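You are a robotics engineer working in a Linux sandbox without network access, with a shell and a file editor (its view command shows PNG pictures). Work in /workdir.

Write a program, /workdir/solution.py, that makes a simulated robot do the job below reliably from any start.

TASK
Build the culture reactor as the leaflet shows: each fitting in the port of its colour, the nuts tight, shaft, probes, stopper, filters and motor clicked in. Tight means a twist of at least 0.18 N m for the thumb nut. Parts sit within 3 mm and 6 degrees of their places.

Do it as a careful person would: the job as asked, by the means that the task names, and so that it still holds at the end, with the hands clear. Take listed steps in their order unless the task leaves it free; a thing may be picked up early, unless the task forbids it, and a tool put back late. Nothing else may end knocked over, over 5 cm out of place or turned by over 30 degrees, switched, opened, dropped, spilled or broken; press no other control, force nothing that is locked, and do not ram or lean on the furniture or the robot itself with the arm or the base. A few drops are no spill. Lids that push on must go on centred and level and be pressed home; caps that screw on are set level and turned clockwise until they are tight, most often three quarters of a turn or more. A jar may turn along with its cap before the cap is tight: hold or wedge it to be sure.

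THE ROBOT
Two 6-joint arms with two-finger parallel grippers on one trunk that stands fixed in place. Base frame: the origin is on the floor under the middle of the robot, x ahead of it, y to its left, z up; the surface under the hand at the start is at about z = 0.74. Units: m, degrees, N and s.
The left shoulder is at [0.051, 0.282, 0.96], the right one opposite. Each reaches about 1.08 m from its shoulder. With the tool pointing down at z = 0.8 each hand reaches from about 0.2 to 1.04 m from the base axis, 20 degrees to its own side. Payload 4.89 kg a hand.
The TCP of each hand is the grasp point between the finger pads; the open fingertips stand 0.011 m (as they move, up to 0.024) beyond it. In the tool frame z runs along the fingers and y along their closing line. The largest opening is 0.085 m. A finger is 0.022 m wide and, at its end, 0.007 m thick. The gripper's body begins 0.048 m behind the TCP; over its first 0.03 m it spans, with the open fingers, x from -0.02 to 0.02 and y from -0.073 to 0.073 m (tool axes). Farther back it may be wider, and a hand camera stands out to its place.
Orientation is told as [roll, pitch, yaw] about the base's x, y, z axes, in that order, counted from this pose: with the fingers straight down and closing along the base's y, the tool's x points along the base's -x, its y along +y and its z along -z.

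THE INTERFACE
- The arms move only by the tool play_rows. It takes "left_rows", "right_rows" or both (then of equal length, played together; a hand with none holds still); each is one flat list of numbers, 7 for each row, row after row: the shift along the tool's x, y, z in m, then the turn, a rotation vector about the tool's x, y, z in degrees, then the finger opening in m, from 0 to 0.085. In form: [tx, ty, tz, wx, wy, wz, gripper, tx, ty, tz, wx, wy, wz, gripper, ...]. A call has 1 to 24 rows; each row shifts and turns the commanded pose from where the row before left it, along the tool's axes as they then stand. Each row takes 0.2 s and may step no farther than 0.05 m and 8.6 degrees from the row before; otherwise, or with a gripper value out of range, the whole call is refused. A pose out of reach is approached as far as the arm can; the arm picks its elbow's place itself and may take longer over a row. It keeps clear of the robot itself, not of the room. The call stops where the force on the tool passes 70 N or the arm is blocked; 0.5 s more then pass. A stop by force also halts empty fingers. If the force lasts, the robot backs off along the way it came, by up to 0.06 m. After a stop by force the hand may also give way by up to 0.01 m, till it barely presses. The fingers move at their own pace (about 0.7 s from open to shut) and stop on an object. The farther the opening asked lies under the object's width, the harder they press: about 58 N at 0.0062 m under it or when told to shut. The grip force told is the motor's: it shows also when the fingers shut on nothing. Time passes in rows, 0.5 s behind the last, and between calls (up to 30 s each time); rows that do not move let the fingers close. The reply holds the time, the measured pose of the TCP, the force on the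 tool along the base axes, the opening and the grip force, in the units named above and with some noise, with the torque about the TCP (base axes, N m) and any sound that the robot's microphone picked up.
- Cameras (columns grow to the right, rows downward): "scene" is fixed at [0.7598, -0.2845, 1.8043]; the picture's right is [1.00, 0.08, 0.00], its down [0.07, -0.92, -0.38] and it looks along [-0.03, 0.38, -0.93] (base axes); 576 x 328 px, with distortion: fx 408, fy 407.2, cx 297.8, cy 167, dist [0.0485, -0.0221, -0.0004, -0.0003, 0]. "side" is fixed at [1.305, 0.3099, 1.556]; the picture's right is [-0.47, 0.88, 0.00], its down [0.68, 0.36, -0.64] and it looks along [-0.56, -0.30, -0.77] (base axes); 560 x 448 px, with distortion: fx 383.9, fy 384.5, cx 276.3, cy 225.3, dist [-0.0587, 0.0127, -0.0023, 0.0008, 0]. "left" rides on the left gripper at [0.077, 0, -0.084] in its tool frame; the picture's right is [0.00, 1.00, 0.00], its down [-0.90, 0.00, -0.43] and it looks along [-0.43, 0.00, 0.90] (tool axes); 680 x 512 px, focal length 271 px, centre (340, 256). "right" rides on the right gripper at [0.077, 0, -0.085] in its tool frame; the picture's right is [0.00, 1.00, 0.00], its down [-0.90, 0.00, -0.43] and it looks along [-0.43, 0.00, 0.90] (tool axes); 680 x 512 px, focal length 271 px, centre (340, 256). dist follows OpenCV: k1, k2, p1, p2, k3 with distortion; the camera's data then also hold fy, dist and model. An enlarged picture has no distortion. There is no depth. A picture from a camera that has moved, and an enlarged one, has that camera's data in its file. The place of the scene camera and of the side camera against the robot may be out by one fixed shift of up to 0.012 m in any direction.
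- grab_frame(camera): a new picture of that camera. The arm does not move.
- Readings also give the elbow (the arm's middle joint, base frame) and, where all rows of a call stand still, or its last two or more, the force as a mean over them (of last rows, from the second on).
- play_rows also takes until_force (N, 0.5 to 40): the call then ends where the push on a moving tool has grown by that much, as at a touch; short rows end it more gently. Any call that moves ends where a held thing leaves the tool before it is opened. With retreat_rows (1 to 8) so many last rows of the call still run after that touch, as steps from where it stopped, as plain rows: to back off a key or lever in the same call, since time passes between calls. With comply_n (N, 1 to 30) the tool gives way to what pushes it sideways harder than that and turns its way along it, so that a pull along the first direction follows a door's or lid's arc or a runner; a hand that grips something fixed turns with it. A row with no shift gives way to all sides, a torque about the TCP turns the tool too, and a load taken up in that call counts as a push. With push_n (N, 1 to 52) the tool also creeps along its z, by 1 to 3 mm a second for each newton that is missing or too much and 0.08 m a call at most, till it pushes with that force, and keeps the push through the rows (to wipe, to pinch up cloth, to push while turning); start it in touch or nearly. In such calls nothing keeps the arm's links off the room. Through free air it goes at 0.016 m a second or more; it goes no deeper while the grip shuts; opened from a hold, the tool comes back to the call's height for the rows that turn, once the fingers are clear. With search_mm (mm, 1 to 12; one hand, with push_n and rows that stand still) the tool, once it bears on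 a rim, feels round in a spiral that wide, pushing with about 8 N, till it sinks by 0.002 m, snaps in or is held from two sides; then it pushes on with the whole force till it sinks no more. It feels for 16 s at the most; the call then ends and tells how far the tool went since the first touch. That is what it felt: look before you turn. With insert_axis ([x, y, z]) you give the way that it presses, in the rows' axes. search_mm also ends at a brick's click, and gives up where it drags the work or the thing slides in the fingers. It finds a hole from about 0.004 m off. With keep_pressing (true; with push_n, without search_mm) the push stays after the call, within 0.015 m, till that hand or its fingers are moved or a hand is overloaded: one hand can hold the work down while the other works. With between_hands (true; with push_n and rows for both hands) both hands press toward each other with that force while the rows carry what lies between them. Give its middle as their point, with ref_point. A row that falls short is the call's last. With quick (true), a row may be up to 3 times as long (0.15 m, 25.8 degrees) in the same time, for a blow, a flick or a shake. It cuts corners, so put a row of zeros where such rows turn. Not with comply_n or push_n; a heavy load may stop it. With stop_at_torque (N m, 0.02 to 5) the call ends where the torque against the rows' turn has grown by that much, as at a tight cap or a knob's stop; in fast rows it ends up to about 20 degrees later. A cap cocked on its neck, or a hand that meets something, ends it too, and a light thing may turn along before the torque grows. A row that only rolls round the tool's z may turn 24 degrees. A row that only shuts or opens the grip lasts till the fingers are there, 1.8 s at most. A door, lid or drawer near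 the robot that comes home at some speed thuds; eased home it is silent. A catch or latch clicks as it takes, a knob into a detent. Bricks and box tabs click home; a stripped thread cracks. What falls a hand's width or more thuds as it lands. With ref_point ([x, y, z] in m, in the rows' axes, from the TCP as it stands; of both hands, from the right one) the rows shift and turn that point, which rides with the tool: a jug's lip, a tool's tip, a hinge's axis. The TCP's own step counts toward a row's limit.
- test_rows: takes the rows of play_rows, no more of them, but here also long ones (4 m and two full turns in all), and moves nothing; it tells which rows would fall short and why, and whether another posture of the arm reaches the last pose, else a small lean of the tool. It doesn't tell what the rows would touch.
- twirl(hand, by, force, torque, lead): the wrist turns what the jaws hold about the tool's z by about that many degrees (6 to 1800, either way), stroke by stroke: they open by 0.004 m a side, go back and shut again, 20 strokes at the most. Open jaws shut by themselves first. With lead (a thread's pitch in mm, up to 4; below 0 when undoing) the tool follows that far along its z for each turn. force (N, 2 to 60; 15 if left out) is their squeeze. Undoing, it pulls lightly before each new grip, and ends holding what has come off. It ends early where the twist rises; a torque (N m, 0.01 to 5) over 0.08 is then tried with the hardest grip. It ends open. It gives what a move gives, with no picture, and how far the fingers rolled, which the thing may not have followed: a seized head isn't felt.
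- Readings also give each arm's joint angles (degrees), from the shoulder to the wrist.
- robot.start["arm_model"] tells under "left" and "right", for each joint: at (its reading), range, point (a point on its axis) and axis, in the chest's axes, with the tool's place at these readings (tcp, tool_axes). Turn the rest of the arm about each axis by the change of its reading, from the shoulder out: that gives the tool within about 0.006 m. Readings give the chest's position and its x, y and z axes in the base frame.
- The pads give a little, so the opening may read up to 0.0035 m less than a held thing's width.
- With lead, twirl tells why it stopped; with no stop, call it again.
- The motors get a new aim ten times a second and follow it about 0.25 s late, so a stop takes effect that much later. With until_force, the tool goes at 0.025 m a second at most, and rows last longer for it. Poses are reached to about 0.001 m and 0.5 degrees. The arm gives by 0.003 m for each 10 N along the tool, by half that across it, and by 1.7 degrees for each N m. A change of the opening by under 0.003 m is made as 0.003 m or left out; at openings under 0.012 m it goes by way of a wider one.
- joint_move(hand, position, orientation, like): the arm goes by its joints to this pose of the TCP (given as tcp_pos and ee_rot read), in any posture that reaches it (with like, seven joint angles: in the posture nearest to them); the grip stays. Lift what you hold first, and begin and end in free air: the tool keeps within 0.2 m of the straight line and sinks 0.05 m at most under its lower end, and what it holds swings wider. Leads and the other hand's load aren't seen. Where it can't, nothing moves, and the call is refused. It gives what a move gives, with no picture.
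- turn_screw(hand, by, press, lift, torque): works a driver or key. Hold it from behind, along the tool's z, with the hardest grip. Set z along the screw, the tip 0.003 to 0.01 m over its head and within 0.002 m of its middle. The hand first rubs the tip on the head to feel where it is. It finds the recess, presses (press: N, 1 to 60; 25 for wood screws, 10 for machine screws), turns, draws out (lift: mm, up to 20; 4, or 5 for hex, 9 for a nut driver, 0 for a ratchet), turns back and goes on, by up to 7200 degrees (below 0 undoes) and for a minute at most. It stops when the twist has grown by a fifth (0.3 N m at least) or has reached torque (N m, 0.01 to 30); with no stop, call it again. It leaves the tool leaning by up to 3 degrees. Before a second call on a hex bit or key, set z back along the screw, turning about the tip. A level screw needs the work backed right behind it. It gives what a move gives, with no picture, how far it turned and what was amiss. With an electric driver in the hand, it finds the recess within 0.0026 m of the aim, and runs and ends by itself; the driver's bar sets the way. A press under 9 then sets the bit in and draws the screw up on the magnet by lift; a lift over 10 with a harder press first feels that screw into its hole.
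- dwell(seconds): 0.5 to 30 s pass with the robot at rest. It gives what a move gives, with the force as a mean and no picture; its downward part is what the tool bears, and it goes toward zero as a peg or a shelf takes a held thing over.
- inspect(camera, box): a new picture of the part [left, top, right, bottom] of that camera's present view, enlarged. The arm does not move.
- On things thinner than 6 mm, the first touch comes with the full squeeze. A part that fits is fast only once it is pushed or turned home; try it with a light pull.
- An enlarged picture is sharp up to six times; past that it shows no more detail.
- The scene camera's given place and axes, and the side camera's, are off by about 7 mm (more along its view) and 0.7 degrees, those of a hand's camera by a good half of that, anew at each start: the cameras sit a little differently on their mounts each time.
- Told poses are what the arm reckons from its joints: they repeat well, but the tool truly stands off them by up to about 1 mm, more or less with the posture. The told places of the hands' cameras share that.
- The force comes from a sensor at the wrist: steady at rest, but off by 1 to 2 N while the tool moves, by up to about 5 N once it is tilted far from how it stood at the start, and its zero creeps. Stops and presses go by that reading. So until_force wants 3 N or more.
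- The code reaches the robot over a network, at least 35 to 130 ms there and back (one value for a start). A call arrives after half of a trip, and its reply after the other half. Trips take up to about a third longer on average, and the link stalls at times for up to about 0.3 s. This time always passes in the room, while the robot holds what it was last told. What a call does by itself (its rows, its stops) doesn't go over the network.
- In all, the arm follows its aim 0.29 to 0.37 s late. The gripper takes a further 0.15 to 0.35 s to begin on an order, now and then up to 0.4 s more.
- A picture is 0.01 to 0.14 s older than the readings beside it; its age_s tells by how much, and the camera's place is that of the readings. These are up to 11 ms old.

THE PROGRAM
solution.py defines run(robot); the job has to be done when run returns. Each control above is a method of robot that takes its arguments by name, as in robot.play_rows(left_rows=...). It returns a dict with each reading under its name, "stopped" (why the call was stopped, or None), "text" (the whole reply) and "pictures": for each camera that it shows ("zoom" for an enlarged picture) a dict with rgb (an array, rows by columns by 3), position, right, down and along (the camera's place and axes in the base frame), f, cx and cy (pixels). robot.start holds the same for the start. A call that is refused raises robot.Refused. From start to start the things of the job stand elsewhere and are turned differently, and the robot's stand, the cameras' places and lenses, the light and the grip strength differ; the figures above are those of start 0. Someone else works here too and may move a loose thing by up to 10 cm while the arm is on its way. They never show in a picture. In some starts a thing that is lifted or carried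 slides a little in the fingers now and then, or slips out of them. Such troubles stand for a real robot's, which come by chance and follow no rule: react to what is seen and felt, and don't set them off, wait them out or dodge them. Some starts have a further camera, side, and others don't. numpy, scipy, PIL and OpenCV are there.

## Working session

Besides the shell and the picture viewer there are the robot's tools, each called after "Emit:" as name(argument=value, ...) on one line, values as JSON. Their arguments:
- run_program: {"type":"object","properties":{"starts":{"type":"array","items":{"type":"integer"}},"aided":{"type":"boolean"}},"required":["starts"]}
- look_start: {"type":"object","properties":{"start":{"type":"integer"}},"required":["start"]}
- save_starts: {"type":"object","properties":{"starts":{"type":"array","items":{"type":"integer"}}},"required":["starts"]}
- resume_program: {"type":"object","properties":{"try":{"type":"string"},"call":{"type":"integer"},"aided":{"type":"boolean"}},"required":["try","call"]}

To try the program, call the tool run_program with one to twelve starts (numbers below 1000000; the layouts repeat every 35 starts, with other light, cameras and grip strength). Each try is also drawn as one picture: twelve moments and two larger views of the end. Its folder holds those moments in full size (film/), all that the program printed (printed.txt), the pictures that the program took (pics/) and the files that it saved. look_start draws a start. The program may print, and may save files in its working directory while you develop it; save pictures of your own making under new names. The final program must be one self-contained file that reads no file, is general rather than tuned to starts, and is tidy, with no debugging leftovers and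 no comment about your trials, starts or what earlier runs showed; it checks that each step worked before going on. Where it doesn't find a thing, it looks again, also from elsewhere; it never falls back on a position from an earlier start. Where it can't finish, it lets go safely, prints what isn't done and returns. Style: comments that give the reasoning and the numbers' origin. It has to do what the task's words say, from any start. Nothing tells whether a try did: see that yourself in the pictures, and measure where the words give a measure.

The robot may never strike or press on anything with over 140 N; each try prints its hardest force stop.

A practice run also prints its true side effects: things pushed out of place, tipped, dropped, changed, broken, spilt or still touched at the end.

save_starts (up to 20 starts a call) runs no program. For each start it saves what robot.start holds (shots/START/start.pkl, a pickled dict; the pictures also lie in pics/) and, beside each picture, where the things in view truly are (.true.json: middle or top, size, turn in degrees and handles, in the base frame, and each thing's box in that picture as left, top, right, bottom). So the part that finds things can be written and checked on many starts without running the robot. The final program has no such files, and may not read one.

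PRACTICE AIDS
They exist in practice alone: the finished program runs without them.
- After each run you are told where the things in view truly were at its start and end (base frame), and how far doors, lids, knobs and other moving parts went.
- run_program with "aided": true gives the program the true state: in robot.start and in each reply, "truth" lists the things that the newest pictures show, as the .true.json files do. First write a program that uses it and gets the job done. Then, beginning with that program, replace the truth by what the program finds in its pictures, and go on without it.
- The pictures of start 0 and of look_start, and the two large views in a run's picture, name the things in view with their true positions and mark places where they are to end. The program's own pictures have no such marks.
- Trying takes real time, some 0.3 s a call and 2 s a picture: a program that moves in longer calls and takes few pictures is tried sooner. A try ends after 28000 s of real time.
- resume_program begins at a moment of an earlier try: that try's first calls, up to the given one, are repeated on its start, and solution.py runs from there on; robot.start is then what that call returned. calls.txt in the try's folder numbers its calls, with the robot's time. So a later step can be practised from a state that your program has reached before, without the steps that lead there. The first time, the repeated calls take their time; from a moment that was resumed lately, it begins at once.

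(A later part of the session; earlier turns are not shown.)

```bash
cd /workdir/dev; cat p3_vision.py p4_arm.py
```

```text
from p2_world import *


# ---------------------------------------------------------------- pictures

# Colours as (log R/G, log B/G), read from pictures of the kit; light and cameras shift them by up to about 0.2.
COLOURS = {'red': (1.2, -0.1), 'blue': (-0.75, 0.7), 'yellow': (0.17, -1.25), 'green': (-0.95, -0.75),
           'orange': (0.63, -0.7), 'gasket': (0.8, -0.42), 'black': (0.0, 0.0)}


def sample(image, uv):
    """Values between pixels; 0 outside the picture."""
    flat = uv.reshape(-1, 2).astype(np.float32)
    rows = np.resize(flat, (len(flat) // 1024 + 1, 1024, 2))  # OpenCV takes no very long single row
    values = cv2.remap(image, rows, None, cv2.INTER_LINEAR).reshape(-1, *image.shape[2:])
    return values[:len(flat)].reshape(*uv.shape[:-1], *image.shape[2:])


def slopes(image):
    return cv2.Scharr(image, -1, 1, 0, scale=1 / 32), cv2.Scharr(image, -1, 0, 1, scale=1 / 32)


def edge_grain(image, noise):
    """Edge strength (0 to 1) times the cosine and the sine of twice the edge normal's direction, and the strength
    itself. In the first two, edges that run any way at random average to 0."""
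    gx, gy = slopes(image)
    xx, yy, xy = (cv2.transform(product, np.ones((1, 3))) for product in (gx * gx, gy * gy, gx * gy))
    return cv2.merge([value / (xx + yy + np.float32(noise)) for value in (xx - yy, 2 * xy, xx + yy)])


class View:
    """One picture of a hand camera, with the hand as it stood."""

    def __init__(self, picture, arm):
        u, _, vt = np.linalg.svd(np.stack([picture['right'], picture['down'], picture['along']], 1))
        self.told, self.arm = pose(picture['position'], u @ vt), arm
        self.f, self.centre = picture['f'], np.array([picture['cx'], picture['cy']])
        self.rgb, self.size = picture['rgb'], np.array(picture['rgb'].shape[1::-1])
        self.hand = Thing('hand', hand_shape(round(arm.opening / MM)), arm.at)
        self.grains = {}

    @property
    def T(self):
        return self.told @ self.arm.camera_fix

    def project(self, points):
        seen = apply(inverse(self.T), points)
        return seen[..., :2] / np.maximum(seen[..., 2:], 0.01) * self.f + self.centre

    def inside(self, uv, border=0):
        return ((uv > border) & (uv < self.size - 1 - border)).all(-1)

    def pixel(self, point):
        """The size of a pixel at that point."""
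        return max(apply(inverse(self.T), point)[2], 0.05) / self.f

    def image(self):
        """The root of the brightness, whose noise is much the same in light and shade."""
        return cv2.GaussianBlur(np.sqrt(self.rgb.astype(np.float32) + 4), (0, 0), 0.8)

    def blurred(self, sigma):
        return cv2.GaussianBlur(self.image, (0, 0), sigma)

    def chroma(self):
        logs = np.log(cv2.GaussianBlur(self.rgb, (0, 0), 1).astype(np.float32) + 8)
        return logs[..., [0, 2]] - logs[..., [1]]

    def grain(self, level):
        """The edges at 1 / 2^level of the picture's size, and the slope that counts as half an edge."""
        if level not in self.grains:
            image = self.image
            for _ in range(level):
                image = cv2.pyrDown(image)
            gx, gy = slopes(image)
            noise = max(8 * np.median((gx * gx + gy * gy)[::4, ::4].sum(2)), 0.02)
            self.grains[level] = cv2.GaussianBlur(edge_grain(image, noise), (0, 0), 0.7), math.sqrt(noise)
        return self.grains[level]

    def unhidden(self, points, things):
        eye, free = self.T[:3, 3], np.ones(len(points), bool)
        middle = points.mean(0)
        spread, way = np.linalg.norm(points - middle, axis=1).max(), unit(middle - eye)
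        for thing in [self.hand, *things]:
            if np.linalg.norm(np.cross(thing.middle - eye, way)) < thing.shape.ball[1] + spread:
                back = inverse(thing.T)
                slack = -1.5 * MM if thing is self.hand else 0.25 * MM
                free &= ~thing.shape.hides(apply(back, points), apply(back, eye), slack)
        return free

    def outline(self, thing, others, gap):
        """The thing's visible edge points, where they show, and the edges' normals there."""
        points, ways = thing.shape.outline(apply(inverse(thing.T), self.T[:3, 3]), gap)
        points, ways = apply(thing.T, points), ways @ thing.T[:3, :3].T
        uv = self.project(points)
        along = (self.project(points + 0.1 * MM * ways) - uv) * self.pixel(thing.middle) / (0.1 * MM)
        keep = self.inside(uv, 3) & (np.linalg.norm(along, axis=1) > 0.25)
        if keep.any():
            keep[keep] = self.unhidden(points[keep], [thing, *others])
        return points[keep], uv[keep], unit(along[keep][:, ::-1] * [1, -1])


def agreement(thing, views, others, shifts=np.zeros((1, 3)), tolerance=0.4 * MM):
    """For each shift of the thing: the share of its visible outline that runs along edges in the pictures,
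    within about the tolerance. Also gives that outline's length."""
    total, count = np.zeros(len(shifts)), 0
    gap = max(min(thing.shape.ball[1] / 9, 4 * tolerance), 1.5 * MM)
    for view in views:
        points, _, normals = view.outline(thing, others, gap)
        if len(points):
            level = int(np.clip(round(math.log2(tolerance / view.pixel(thing.middle))), 0, 4))
            grain = sample(view.grain(level)[0], view.project(points + shifts[:, None]) / 2 ** level)
            nx, ny = normals.T
            total += grain[..., 0] @ (nx * nx - ny * ny) + grain[..., 1] @ (2 * nx * ny)
            count += len(points)
    return total / max(count, 12), count * gap / max(len(views), 1)


def shift_grid(reach, step, first=(1, 0, 0), second=(0, 1, 0)):
    k = np.arange(-math.ceil(reach / step), math.ceil(reach / step) + 1) * step
    a, b = np.meshgrid(k, k)
    near = np.hypot(a, b) < reach + step / 2
    return a[near][:, None] * first + b[near][:, None] * second


def best_poses(thing, poses, views, others, shifts, tolerance):
    """Each pose with the shift that suits it best; the best of them come first."""
    trials = []
    for T in poses:
        scores = agreement(thing.moved(T), views, others, shifts, tolerance)[0]
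        trials.append((scores.max(), shifted(T, shifts[scores.argmax()])))
    return [T for _, T in sorted(trials, key=lambda trial: -trial[0])]


def edge_offsets(view, uv, normals, reach):
    """How many pixels along each normal the nearest good edge lies, and its weight."""
    steps = np.arange(-math.ceil(reach) - 2, math.ceil(reach) + 2.1, 0.5)
    profile = sample(view.image, uv[:, None] + steps[:, None] * normals[:, None])
    slope = np.linalg.norm(profile[:, 2:] - profile[:, :-2], axis=2)
    steps, noise = steps[1:-1], view.grain(0)[1]
    peak = (slope[:, 1:-1] >= slope[:, :-2]) & (slope[:, 1:-1] >= slope[:, 2:])
    strength = slope[:, 1:-1] ** 2 / (slope[:, 1:-1] ** 2 + (2 * noise) ** 2) * peak
    k, i = (strength * np.exp(-0.5 * (steps[1:-1] / reach) ** 2)).argmax(1), np.arange(len(uv))
    a, b, c = slope[i, k], slope[i, k + 1], slope[i, k + 2]
    offset = steps[k + 1] + 0.25 * (a - c) / np.minimum(a - 2 * b + c, -1e-6)
    return offset, strength[i, k] * view.inside(uv, reach + 2)


def refine(freedoms, views, others, reaches, arms=()):
    """Moves things, and the cameras of the given arms on their mounts, till outlines lie on edges.
    `freedoms` gives for each thing a 6 x n matrix: the shifts and turns (about its middle) that it may make,
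    each as large as it is likely to be. `reaches` are the distances over which edges are sought, in turn."""
    # The cameras are out by "a good half" of 7 mm and 0.7 degrees, says the robot's description.
    mount = np.diag([4 * MM] * 3 + [math.radians(0.4)] * 3)
    blocks = {**freedoms, **{arm: mount for arm in arms}}
    ends = np.cumsum([0] + [m.shape[1] for m in blocks.values()])
    place = {key: slice(a, b) for key, a, b in zip(blocks, ends, ends[1:])}
    gone = np.zeros(ends[-1])
    for reach in reaches:
        rows, offsets, weights = [], [], []
        for view, thing in itertools.product(views, freedoms):
            rest = [t for t in [*others, *freedoms] if t is not thing]
            pixel = view.pixel(thing.middle)
            points, uv, normals = view.outline(thing, rest, max(min(thing.shape.ball[1] / 25, 7 * pixel), 0.7 * MM))
            if len(points) < 6:
                continue
            offset, weight = edge_offsets(view, uv, normals, max(reach / pixel, 1.5))
            seen = apply(inverse(view.T), points)
            pull = np.c_[normals, -(normals * seen[:, :2]).sum(1) / seen[:, 2]] * view.f * pixel / seen[:, 2:]
            row = np.zeros((len(points), ends[-1]))
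            if view.arm in arms:
                row[:, place[view.arm]] = -np.c_[pull, np.cross(seen, pull)] @ mount
            pull = pull @ view.T[:3, :3].T
            row[:, place[thing]] = np.c_[pull, np.cross(points - thing.middle, pull)] @ freedoms[thing]
            # Neighbouring points err alike, so all of one outline count as some 25 of 0.12 mm or 0.4 pixels.
            error = max(0.12 * MM, 0.4 * pixel)
            rows.append(row / error)
            offsets.append(offset * pixel / error)
            weights.append(np.c_[weight * min(1, 25 / len(points)), 0 * weight + max(reach / error / 3, 1)])
        if not rows:
            return
        J, e, (weight, scale) = np.concatenate(rows), np.concatenate(offsets), np.concatenate(weights).T
        step = np.zeros(ends[-1])
        for _ in range(6):
            w = weight / (1 + ((e - J @ step) / scale) ** 2)
            step = np.linalg.solve(J.T @ (w[:, None] * J) + np.eye(len(step)), J.T @ (w * e) - gone)
        gone += step
        for key, matrix in blocks.items():
            change = matrix @ step[place[key]]
            change = pose(change[:3], Rotation.from_rotvec(change[3:]).as_matrix())
            if key in freedoms:
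                key.T = pose(key.middle) @ change @ pose(-key.middle) @ key.T
            else:
                key.camera_fix = key.camera_fix @ change


def freedom(across, up=0.0, yaw=0.0, tilt=0.0):
    """The freedom of a thing that rests on something level."""
    return np.diag([across, across, up, *np.radians([tilt, tilt, yaw])])
from p3_vision import *


# ---------------------------------------------------------------- one arm

class Trouble(Exception):
    """A step went wrong; it can be tried again after a new look."""


OPEN = 0.085
CAMERA = pose((0.077, 0, -0.084), np.array([[0, -0.903, -0.43], [1, 0, 0], [0, -0.43, 0.903]]))  # in the tool
PICTURE, FOCAL = np.array([680, 512]), 271
CRUISE = 1.12  # TCP height that passes over everything; the leaflet, the tallest thing, ends at 1.0
TIGHT, ROOMY = 3 * MM, 15 * MM  # room to keep when going straight up or down, and when travelling


def viewpoint(point, yaw, lean, off, distance):
    """The hand's pose from which the camera sees the point at that distance, `off` degrees from the tool's z
    toward the fingers."""
    axes = hand_axes(yaw, lean)
    ray = axes @ turn((0, 1, 0), -off) @ UP
    return pose(point - distance * ray - axes @ CAMERA[:3, 3], axes)


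class Arm:
    def __init__(self, robot, side, world):
        self.robot, self.side, self.world = robot, side, world
        self.sign = 1 if side == 'left' else -1
        self.linkage = Linkage((0.06, 0.42 * self.sign, 0.96))  # the first joint, from robot.start["arm_model"]
        self.home = pose((0.32, 0.55 * self.sign, 1.15), hand_axes(0))  # out of the other arm's way
        self.camera_fix, self.calibrated = np.eye(4), False  # how the camera sits off its told place
        self.held, self.hold = None, None  # the part in the fingers and its pose in the tool's frame
        self.heard, self.sag = '', np.zeros(6)
        self.read(robot.start)
        self.aim, self.grip = self.at, min(self.opening, OPEN)  # what the arm was last told

    def read(self, reply):
        axes = Rotation.from_euler('xyz', reply[self.side + '_ee_rot'], degrees=True).as_matrix() @ FINGERS_DOWN
        self.at = pose(reply[self.side + '_tcp_pos'], axes)
        self.force, self.torque = (np.array(reply[f'{self.side}_wrist_{what}']) for what in ('force', 'torque'))
        self.opening = reply[self.side + '_opening']
        self.heard += ' '.join(text for text in reply.get('text', '').split('\n') if 'heard' in text)
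        if self.held:
            self.held.T = self.at @ self.hold
        return reply

    # ---- moving

    def play(self, path=(), grip=None, still=0, step=0.04, degrees=8.2, **options):
        """Runs through the poses in rows of at most that step and turn. Gives the reason of an early stop."""
        self.grip = self.grip if grip is None else float(np.clip(grip, 0, OPEN))
        fine = [T for A, B in zip([self.aim, *path], path) for T in line(A, B, step / 4, degrees / 4)]
        rows, stopped = [], None
        for T, following in itertools.zip_longest(fine, fine[1:]):
            farther = np.full(6, np.inf) if following is None else motion(self.aim, following)
            if np.linalg.norm(farther[:3]) > step or np.linalg.norm(farther[3:]) > degrees:
                rows.append([*motion(self.aim, T), self.grip])
                self.aim = T
        rows += [[0] * 6 + [self.grip]] * still
        for k in range(0, len(rows), 24):
            flat = [round(float(value), 7) for row in rows[k:k + 24] for value in row]
            stopped = self.read(self.robot.play_rows(**{self.side + '_rows': flat}, **options))['stopped']
            if stopped:
                break
        if stopped: log('    stop', mm(self.at[:3, 3]), 'aim', dm(self.at, self.aim)[0], self.force, self.torque, stopped[:90])  # dev
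        if stopped or 'push_n' in options:
            self.aim = self.at
        if self.held and self.opening < self.held.kind.width - 4 * MM:
            name, self.held.lost, self.held = self.held.name, True, None
            raise Trouble(f'the {name} slipped out of the fingers')
        return stopped

    def move(self, path=(), **options):
        stopped = self.play(path, **options)
        if stopped:
            raise Trouble(stopped)

    def steer(self, T, **options):
        """Goes straight to a pose near by, allowing for how far the arm stands off its aim. Part of that is
        the joints' play, which comes out differently each time, so it is averaged over the last moves."""
        self.sag = (self.sag + motion(self.at, self.aim)) / 2
        log('    off', *dm(self.aim, self.at))  # dev
        return self.play([T @ pose(self.sag[:3], turn(self.sag[3:], np.linalg.norm(self.sag[3:])))], still=1, **options)

    def room(self, path, opening, ignore=()):
        """For each pose, how far the hand, its load and the wrist stay from everything else."""
        ignore = [*ignore, self.held]
        elbow, fore, first, second = self.linkage.chain(self.linkage.joints(path)[0])[0]
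        # Forearm and wrist are tubes 80 mm across, whose caps stand out a little beyond the joints.
        tubes = [(fore, elbow, (0.1, 0.2, 0.3, 0.45, 0.6)), (fore, first, (-0.15, 0.25, 0.65)),
                 (first, second, (-0.15, 0.3, 0.7, 1.15)), (second, path[:, :3, 3], (-0.08,))]
        balls = np.stack([a + k * (b - a) for a, b, shares in tubes for k in shares], 1)
        room = self.world.clearance(balls, ignore, 0.07).min(1) - 0.05
        return np.minimum(room, self.world.room(hand_shape(round(opening / MM)), path, ignore))

    def laden_room(self, path, opening):
        if not self.held:
            return self.room(path, opening)
        return np.minimum(self.room(path, self.opening), self.world.room(self.held.shape, path @ self.hold, [self.held]))

    def climb(self, T, z):
        """The poses from T up to that height, drawing back toward the shoulder only as far as the reach demands."""
        path = [T]
        for _ in range(math.ceil((z - T[2, 3]) / 0.01)):
            back = unit((self.linkage.foot - path[-1][:3, 3]) * (1, 1, 0))
            steps = np.array([shifted(path[-1], 0.01 * UP + k * back) for k in np.arange(0, 0.03, 0.002)])
            reached = self.linkage.joints(steps)[1]
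            if not reached.any():
                break
            path.append(steps[reached.argmax()])

    def open_above(self, T, opening, ignore=(), least=TIGHT):
        """Whether the hand can come down to the pose from above."""
        path = self.climb(T, CRUISE)
        return all(self.room(part, opening, ignore).min() > least for part in (path[1:10:2], path[10::3]) if len(part))

    def go(self, T, grip=None):
        """Goes up, across and down to the pose, as low as leaves room. Empty fingers change their opening
        on the way across."""
        grip = self.grip if grip is None or self.held else grip
        top = max(self.aim[2, 3], T[2, 3])
        for z in (0, top, top + 0.04, top + 0.09, max(top + 0.14, CRUISE), CRUISE + 0.13):
            up, down = self.climb(self.aim, z), self.climb(T, z)
            across = self.linkage.sweep(up[-1], down[-1])
            if self.laden_room(across[::-2], max(grip, self.grip)).min() < ROOMY:
                continue
            rooms = self.laden_room(up[::2], self.grip), self.laden_room(down[::2], grip)
            if all(room.min() > min(TIGHT, room[0] - 1 * MM) for room in rooms):
                self.move(up[1:], step=0.03)
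                self.move(across, grip=grip)
                self.move(down[-2::-1], step=0.03)
                self.sag = np.zeros(6)
                return
        raise Trouble('there is no clear way for the hand')

    def rise(self, by):
        self.move(self.climb(self.aim, self.aim[2, 3] + by)[1:], step=0.02)

    def park(self):
        if np.abs(self.aim - self.home).max() > 0.01:
            self.go(self.home)

    # ---- looking

    def picture(self, box):
        reply = self.robot.inspect(camera=self.side, box=[int(round(edge)) for edge in box])
        return View(reply['pictures']['zoom'], self)

    def look(self, point, radius):
        """An enlarged picture that holds a ball of that radius round the point. It is taken once the arm is at
        rest, since a picture is older than the readings that tell the camera's place."""
        self.move(still=1)
        seen = apply(inverse(self.at @ CAMERA @ self.camera_fix), point)
        slant = np.linalg.norm(seen) / seen[2]  # things look stretched toward the picture's border
        half = PICTURE / 2 * np.clip(radius * FOCAL * slant / seen[2] / (PICTURE[1] / 2), 1 / 6, 1)
        middle = np.clip(seen[:2] / seen[2] * FOCAL + PICTURE / 2, half, PICTURE - half)
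        return self.picture([*(middle - half), *(middle + half)])

    def sees(self, path, point, ignore):
        """From which of the poses the camera has a free line to the point."""
        eyes = (path @ CAMERA)[:, :3, 3]
        sight = point + unit(eyes - point)[:, None] * np.arange(0.012, 0.15, 0.006)[:, None]
        return self.world.clearance(sight, [*ignore, self.held], 0.01).min(1) > 3 * MM

    def peer(self, thing, point, radius, distance, yaw=None, slant=10):
        """Goes to where the camera sees the point from about that distance, yaw and slant, and takes a picture."""
        yaw = bearing(-self.aim[:3, 0]) if yaw is None else yaw
        choices = np.array(list(itertools.product(range(0, 360, 15), (-20, 0, 20, 35), (0, 10, 25), (1, 1.4, 2))))
        poses = np.array([viewpoint(point, y, lean, off, distance * far) for y, lean, off, far in choices])
        y, lean, off, far = choices.T
        cost = np.abs(wrap(y - yaw)) / 6 + np.abs(lean) + np.abs(lean + off - slant) + 50 * far
        cost += 100 * ~self.sees(poses, point, [thing])
        order = [k for k in np.argsort(cost) if self.linkage.joints(poses[k])[1][0]]
        for k in order[:200]:
            if self.laden_room(poses[k:k + 1], OPEN)[0] > ROOMY and self.open_above(poses[k], OPEN):
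                self.go(poses[k], grip=OPEN)  # open fingers hide the least
                return self.look(point, radius)
        raise Trouble(f'the camera cannot be brought to the {thing.name}')
```

```bash
cd /workdir/dev; cat p6_hand.py
```

```text
from p5_survey import *


# ---------------------------------------------------------------- handling one part

PAD = 11 * MM  # half a finger's width
ALL_ROUND = range(0, 360, 10)
LEANS = (0, 12, 22, 30, 38, 45, 52, 60, 75, 90, 105, 120)  # between the fingers and the part's axis
SLACK, RELEASE = 9 * MM, 7 * MM  # how much wider than the part the fingers are when they come and when they leave
HOVER = 30 * MM  # how high over its seat's mouth a part waits while it is looked at
FINE = (1.2 * MM, 0.6 * MM, 0.3 * MM)  # distances over which edges are sought in close pictures
PRESENT = 0.3  # least agreement of a part that is really there; a bare bench gives about 0.1


class Seat:
    """Where a part belongs: its pose in the host's frame (no host: the bench), how far it slides in, and how
    far short of the end the hand lets go of it."""

    def __init__(self, host, local, depth=0, short=0):
        self.host, self.local, self.depth, self.short = host, local, depth * MM, short * MM

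    @property
    def T(self):
        return self.host.T @ self.local if self.host else self.local

    @property
    def mouth(self):
        return self.T[:3, 3] + self.depth * UP


def upright(thing):
    return angle(thing.T[:3, 2], UP) < 25


def grasps(thing, steepest):
    """Poses of the hand in the part's frame, those most nearly along its axis first."""
    for lean, low in itertools.product([a for a in LEANS if a <= steepest], thing.kind.lows):
        sin, cos = math.sin(math.radians(lean)), abs(math.cos(math.radians(lean)))
        # How far the pads' leading corner passes the axis. On a lying part it has to stay off the bench, and
        # a shallow grasp lets the hand roll toward one finger.
        passes = [PAD * cos + 12 * MM * sin]
        if not upright(thing):
            passes = [min(passes[0], apply(thing.T, (0, 0, low))[2] - TABLE - 2 * MM), 2.5 * MM]
        for beyond, axes in itertools.product(passes, [hand_axes(180, -lean), hand_axes(0, lean)][:2 if lean else 1]):
            yield pose((beyond - PAD * cos, 0, low + PAD * sin) - tip_length(thing.kind.width) * axes[:, 2], axes)


def way_out(thing):
    """How far a part must be lifted straight up: 40 mm off the bench, and 125 out of a hole and past its neighbours."""
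    return 0.125 if thing.name in RACK and upright(thing) or thing.T[2, 3] > TABLE + 0.03 else 0.04


class Hand(Arm):
    # ---- choosing grasps

    def stances(self, frames, grasp, opening, rise, thing, point=None, least=TIGHT):
        """Those of the part's frames in which the hand can take up the grasp and rise from it, best first:
        with more room, a free sight of the point, and less turning of the wrist."""
        poses = frames @ grasp
        joints, able = self.linkage.joints(poses)
        able &= self.linkage.joints(raised(poses, rise))[1] & (poses[:, 2, 2] < -0.45)
        if not able.any():
            return
        frames, poses, joints = frames[able], poses[able], joints[able]
        room = self.room(poses, opening, [thing])
        merit = np.minimum(room, 8 * MM) - 0.5 * MM * np.abs(joints[:, 5] - self.linkage.joints(self.aim)[0][0, 5])
        merit -= 1 * MM * (np.abs(joints[:, 5]) > 2.7) + 1 * MM * (joints[:, 2] < 0.35)  # near the joints' ends
        if point is not None:
            merit += 3 * MM * self.sees(raised(poses, rise), point, [thing])
        for k in np.argsort(-merit):
            if room[k] > least and self.open_above(poses[k], opening, [thing], least):
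                yield frames[k]

    def stance(self, *conditions, **more):
        return next(self.stances(*conditions, **more), None)

    def takes(self, thing, steepest=LEANS[-1]):
        """The grasps in which the hand can take the part from where it is."""
        frames = spins(thing.T, ALL_ROUND if upright(thing) else (0, -8, 8, -15, 15, -22, 22, -30, 30))
        for grasp in grasps(thing, steepest):
            starts = self.stances(frames, grasp, thing.kind.width + SLACK, way_out(thing), thing, thing.middle)
            for frame in itertools.islice(starts, None if thing.kind.keyed else 1):
                yield inverse(thing.T) @ frame @ grasp

    def puts(self, thing, grasp, seat, least=TIGHT):
        """The part's frame at the seat in which the hand can best let go of it, or None."""
        frames = spins(raised(seat.T, seat.short), [0] if thing.kind.keyed else ALL_ROUND)
        rise = seat.depth - seat.short + HOVER
        return self.stance(frames, grasp, thing.kind.width + RELEASE, rise, thing, seat.mouth, least)

    def plan(self, thing, seat, steepest):
        """A grasp that serves both where the part is and at the seat, or None."""
        return next((grasp for grasp in self.takes(thing, steepest) if self.puts(thing, grasp, seat) is not None), None)

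    # ---- taking a part

    def miss(self, thing, why):
        """Gives up on the part's place, and on that of the rack or holder that it stood in."""
        thing.lost = True
        if thing.carrier:
            thing.carrier.lost = True
        raise Trouble(why)

    def fit(self, thing, views, yaws, reach):
        """Fits a part that rests somewhere to close pictures. It may lean a little where it stands in a hole."""
        others = self.world.apart_from(thing)
        poses = [pose(thing.middle, turn(UP, yaw)) @ pose(-thing.middle) @ thing.T for yaw in yaws]
        seen = fit_part(thing.name, poses, views, others, reach)[0]
        refine({seen: freedom(2 * MM, 0.2 * MM, 3, 0.7 if thing.carrier else 0)}, views, others, FINE)
        score = agreement(seen, views[-1:], others)[0][0]
        log('fit', thing.name, mm(seen.middle), 'by', mm(seen.middle - thing.middle), 'tilt %.1f' % angle(seen.T[:3, 2], UP), 'agree %.2f' % score, (seen, views[-1]))  # dev
        if score < PRESENT:
            self.miss(thing, f'the {thing.name} is not where it was')
        thing.T = seen.T

    def examine(self, thing):
        """Measures the part from above, and gives the picture. End-on, a rod looks much like the hole that it
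        stands in, so it is seen from a slant."""
        radius = thing.shape.ball[1]
        view = self.peer(thing, thing.middle, radius + 14 * MM, radius + 0.16, slant=30 if thing.carrier else 10)
        yaws = (-4, 0, 4) if thing.kind.keyed else range(0, thing.kind.period or 1 if upright(thing) else 360, 15)
        self.fit(thing, [view], yaws, (6 if thing.carrier else 12) * MM)
        return view

    def pick(self, thing, grasp, view):
        kind = thing.kind
        self.go(raised(thing.T @ grasp, 0.04), grip=kind.width + SLACK)
        self.fit(thing, [view, self.look(thing.middle, thing.shape.ball[1] + 6 * MM)], [0], 3 * MM)
        if any(self.steer(raised(thing.T @ grasp, height), until_force=7) for height in (12 * MM, 0)):
            self.rise(0.04)
            self.miss(thing, f'the fingers met something on their way to the {thing.name}')
        self.move(grip=0, still=2)
        log('grip', mm(self.opening), dm(thing.T @ grasp, self.at), self.force)  # dev
        if abs(self.opening - kind.width + 1 * MM) > 2 * MM:  # the pads give by about a millimetre
            self.move(grip=kind.width + SLACK, still=1)
            self.rise(0.04)
            self.miss(thing, f'the fingers did not close on the {thing.name} as they should')
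        # The pads centre the part between them and lay its axis along their faces.
        hold = inverse(self.at) @ thing.T
        square = Rotation.align_vectors([hold[:3, 2] * (1, 0, 1)], [hold[:3, 2]])[0].as_matrix()
        touched = (0, 0, kind.lows[0] + 8 * MM)
        rotation = square @ hold[:3, :3]
        self.hold = pose(apply(hold, touched) * (1, 0, 1) - rotation @ touched, rotation)
        self.held, thing.carrier = thing, None
        self.rise(way_out(thing))

    # ---- putting it in

    def study_hold(self):
        """Measures how the part sits in the fingers. One picture leaves its distance from the camera open, so
        the part is taken to be near where it was gripped, unless it has plainly slid or swung: tells which."""
        thing, others = self.held, self.world.apart_from(self.held)
        view = self.look(thing.middle, thing.shape.ball[1] + 8 * MM)
        tcp, (x, y, z) = self.at[:3, 3], self.at[:3, :3].T

        def fitted(T, slide, swing):
            trial = thing.moved(T)
            turns = np.radians([0.7 * x, swing * y, 1.5 * z])
            columns = [[*shift, 0, 0, 0] for shift in (0.5 * MM * x, 0.3 * MM * y, 0.3 * MM * z, slide * UP)]
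            columns += [[*np.cross(w, trial.middle - tcp), *w] for w in turns]
            refine({trial: np.array(columns).T}, [view], others, FINE)
            return agreement(trial, [view], others)[0][0], trial.T
        score, T = fitted(thing.T, 0.3 * MM, 1.5)
        swung = [pose(tcp, turn(y, a)) @ pose(-tcp) @ thing.T for a in range(-24, 25, 4)]
        slid = best_poses(thing, swung, [view], others, np.arange(-16, 4, 0.5)[:, None] * MM * UP, 0.6 * MM)[0]
        other_score, other = fitted(slid, 2 * MM, 3)
        log('hold', '%.2f' % score, dm(thing.T, T), 'slid %.2f' % other_score, dm(thing.T, other), (thing.moved(T), view))  # dev
        changed = other_score > score + 0.12
        self.hold = inverse(self.at) @ (other if changed else T)
        thing.T = self.at @ self.hold
        return changed

    def sight(self, seat):
        """Corrects the host's place by what shows round the mouth of the seat, from the posture in which the
        part goes in; the arm's own errors are then the same in the picture and in the move."""
        host, others = self.world.whole(seat.host)
        view = self.look(seat.mouth, max(0.028, 1.3 * self.held.shape.box[1, 0]))
        refine({host: freedom(1.5 * MM, yaw=0.3)}, [view], others, (2 * MM, *FINE))
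        score, length = agreement(host, [view], others)
        log('sight', host.name, dm(seat.host.T, host.T), 'agree %.2f of %.0f' % (score[0], length / MM), (host, view))  # dev
        if score[0] > PRESENT:
            self.world.move(seat.host, host.T)
        elif length > 0.03:  # with less than that in view, the picture tells nothing either way
            self.world.one('rack' if seat.host.name == 'rack' else 'base').lost = True
            raise Trouble(f'the {host.name} is not where it was')

    def place(self, seat):
        """Takes the held part to the seat and slides it in as far as a light push goes. Gives its turn there."""
        thing = self.held

        def above(height):
            return raised(seat.T @ spin @ inverse(self.hold), height)

        def gap():
            return thing.T[2, 3] - seat.T[2, 3] - seat.short
        for _ in range(2):
            frame = self.puts(thing, inverse(self.hold), seat, least=0.5 * MM)
            if frame is None:
                raise Trouble(f'the {thing.name} cannot be put in as it is held')
            spin = inverse(raised(seat.T, seat.short)) @ frame
            self.go(above(seat.depth + HOVER))
            if not self.study_hold():
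                break
        if seat.host:
            self.sight(seat)
        self.heard = ''
        for height in (seat.depth + 12 * MM, seat.depth + 3 * MM, seat.short - 2.5 * MM):
            stopped = self.steer(above(height), until_force=6)
            log('  down', mm(height), dm(above(0), self.at), self.force, stopped and 'STOP', self.heard)  # dev
            if stopped:
                break
        if seat.host and gap() > 4 * MM:
            self.push(8, search_mm=3.5)
            log('  SEARCH', dm(above(0), self.at), self.force, self.heard)  # dev
        if gap() > 4 * MM:
            self.rise(seat.depth - seat.short + HOVER - gap())
            raise Trouble(f'the {thing.name} did not go in')
        return spin

    def push(self, newtons, **options):
        down = [float(value) for value in -self.aim[2, :3]]
        self.play(still=8, push_n=newtons, insert_axis=down, **options)

    def release(self, seat, spin):
        thing, self.held = self.held, None
        self.move(grip=thing.kind.width + RELEASE, still=1)
        thing.T, thing.carrier = seat.T @ spin, seat.host
        self.rise(0.045)

    def clicked(self):
        return 'snap' in self.heard or 'click' in self.heard

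    def press(self, thing):
        """Presses on the part's top with shut fingertips, harder each time, till it clicks. Push fits take up
        to 45 N by the task's description."""
        grasp = pose((0, 0, thing.kind.length + tip_length(0)), FINGERS_DOWN)
        frame = self.stance(spins(thing.T, ALL_ROUND), grasp, 0, 0.02, thing)
        if frame is None:
            raise Trouble(f'the top of the {thing.name} cannot be reached')
        top = frame @ grasp
        self.go(raised(top, 0.02), grip=0)
        self.steer(raised(top, 8 * MM))
        self.steer(raised(top, -3 * MM), until_force=5)
        log('  touch', dm(top, self.at), self.force, self.heard)  # dev
        for newtons in (20, 35, 50):
            if not self.clicked():
                self.push(newtons)
                log('  press', newtons, dm(top, self.at), self.force, self.heard)  # dev
        self.aim = self.at
        self.move([raised(top, 0.03)], step=0.01)
        self.move(grip=thing.kind.width + RELEASE, still=1)

    def confirm(self, thing, seat):
        """Makes sure by a picture, if need be by a second one from the side, that the part sits in its seat."""
        top, radius = apply(thing.T, (0, 0, thing.kind.length - 8 * MM)), max(0.025, 1.2 * thing.shape.box[1, 0])
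        others = self.world.apart_from(thing)
        shifts = np.arange(-2 * MM, seat.depth + 2 * MM, 0.5 * MM)[:, None] * UP
        poses, views = spins(thing.T, range(0, thing.kind.period % 360 or 1, 10)), [self.look(top, radius)]
        for second in (False, True):
            if second:
                views.append(self.peer(thing, top, radius, 0.16, bearing(-self.aim[:3, 0]) + 90, slant=30))
            seen = thing.moved(best_poses(thing, poses, views, others, shifts, 0.6 * MM)[0])
            refine({seen: freedom(0.5 * MM, 1 * MM, 2, 0.5)}, views, others, FINE)
            there, high = agreement(seen, views, others)[0][0] > PRESENT, seen.T[2, 3] - seat.T[2, 3]
            log('confirm', thing.name, mm(seen.T[:3, 3] - seat.T[:3, 3]), 'agree %.2f' % agreement(seen, views, others)[0][0], (seen, views[-1]))  # dev
            if there and high < 2.5 * MM:
                return
        if there:
            thing.T, thing.carrier = seen.T, None
            raise Trouble(f'the {thing.name} sits {high / MM:.0f} mm too high')
        thing.lost = True
        raise Trouble(f'the {thing.name} is not in its seat')

    # ---- the nuts and the base

    def tighten(self, nut):
        """Screws the nut down in strokes of the wrist, with the tool's axis on the stud."""
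        grasp = pose((0, 0, 7 * MM + tip_length(nut.kind.width)), FINGERS_DOWN)
        opening = nut.kind.width + 8 * MM
        start = nut.T @ grasp
        roll = math.degrees(self.linkage.joints(start)[0][0, 5])
        sweep = spins(start, roll + np.arange(-156, 157, 12))  # clockwise, from one end of the joint to the other
        clear = self.linkage.joints(sweep)[1] & (self.room(sweep, opening, [nut, nut.carrier]) > TIGHT)
        runs = [list(run) for free, run in itertools.groupby(range(len(sweep)), lambda k: clear[k]) if free]
        sweep = sweep[max(runs, key=len, default=[])]
        if len(sweep) < 5:
            raise Trouble('there is no room to turn the thumb nut')
        self.go(raised(sweep[0], 0.025), grip=opening)
        if any(self.steer(raised(sweep[0], height), until_force=7) for height in (12 * MM, 0)):
            self.rise(0.04)
            raise Trouble('the fingers met something on their way to the thumb nut')
        stroke = 12 * (len(sweep) - 1)
        sweep = spins(self.aim, range(0, stroke + 1, 12))
        for _ in range(math.ceil(9 * 360 / stroke)):  # the thread is 6 turns long
            self.move(grip=0, still=1)
            stopped = self.play(sweep[1:], degrees=23.9, stop_at_torque=0.1)
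            log('  stroke', stroke, mm(self.opening), dm(nut.T @ grasp, self.at)[0], self.force, self.torque, stopped and 'STOP')  # dev
            if stopped:
                break
            self.move(grip=opening, still=1)
            self.move(sweep[-2::-1], degrees=23.9)
        # The last part of a turn is made slowly, to nearly twice the 0.18 N m that counts as tight.
        reply = self.read(self.robot.twirl(hand=self.side, by=90, force=40, torque=0.33))
        log('  twirl', self.torque, reply['stopped'])  # dev
        self.aim, self.grip = self.at, opening
        self.move(still=1)
        self.rise(0.04)
        if 'torque' not in (reply['stopped'] or ''):
            raise Trouble('the thumb nut did not get tight')

    def drag(self, base, shift):
        """Slides the base over the bench by its vessel's wall, at its leading side so that it does not swing round."""
        wall, opening = (VESSEL_OUTSIDE + VESSEL_INSIDE) / 2 * MM, 22 * MM
        grips = [(frame, pose((wall, 0, VESSEL_TOP * MM), hand_axes(yaw))) for frame in spins(base.T, ALL_ROUND) for yaw in (90, -90)]
        for frame, grasp in sorted(grips, key=lambda grip: -grip[0][:3, 0] @ shift):
            ends = (frame, None), (shifted(frame, shift), base)
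            if all(self.stance(end[None], grasp, opening, 0.04, ignore) is not None for end, ignore in ends):
                break
        else:
            raise Trouble('the base cannot be gripped')
        self.go(raised(frame @ grasp, 0.04), grip=opening)
        if any(self.steer(raised(frame @ grasp, height), until_force=7) for height in (0.026, 0)):
            self.rise(0.04)
            self.miss(base, 'the fingers met something on their way to the base')
        self.move(grip=0, still=2)
        before = self.at[:3, 3]
        self.play([shifted(self.aim, shift)], step=0.005, until_force=35)  # it slides at about 13 N
        log('drag', mm(shift), mm(self.at[:3, 3] - before), mm(self.opening), self.force)  # dev
        self.world.move(base, shifted(base.T, (self.at[:3, 3] - before) * (1, 1, 0)))
        self.aim = self.at
        self.move(grip=opening, still=3)
        self.rise(0.04)
```

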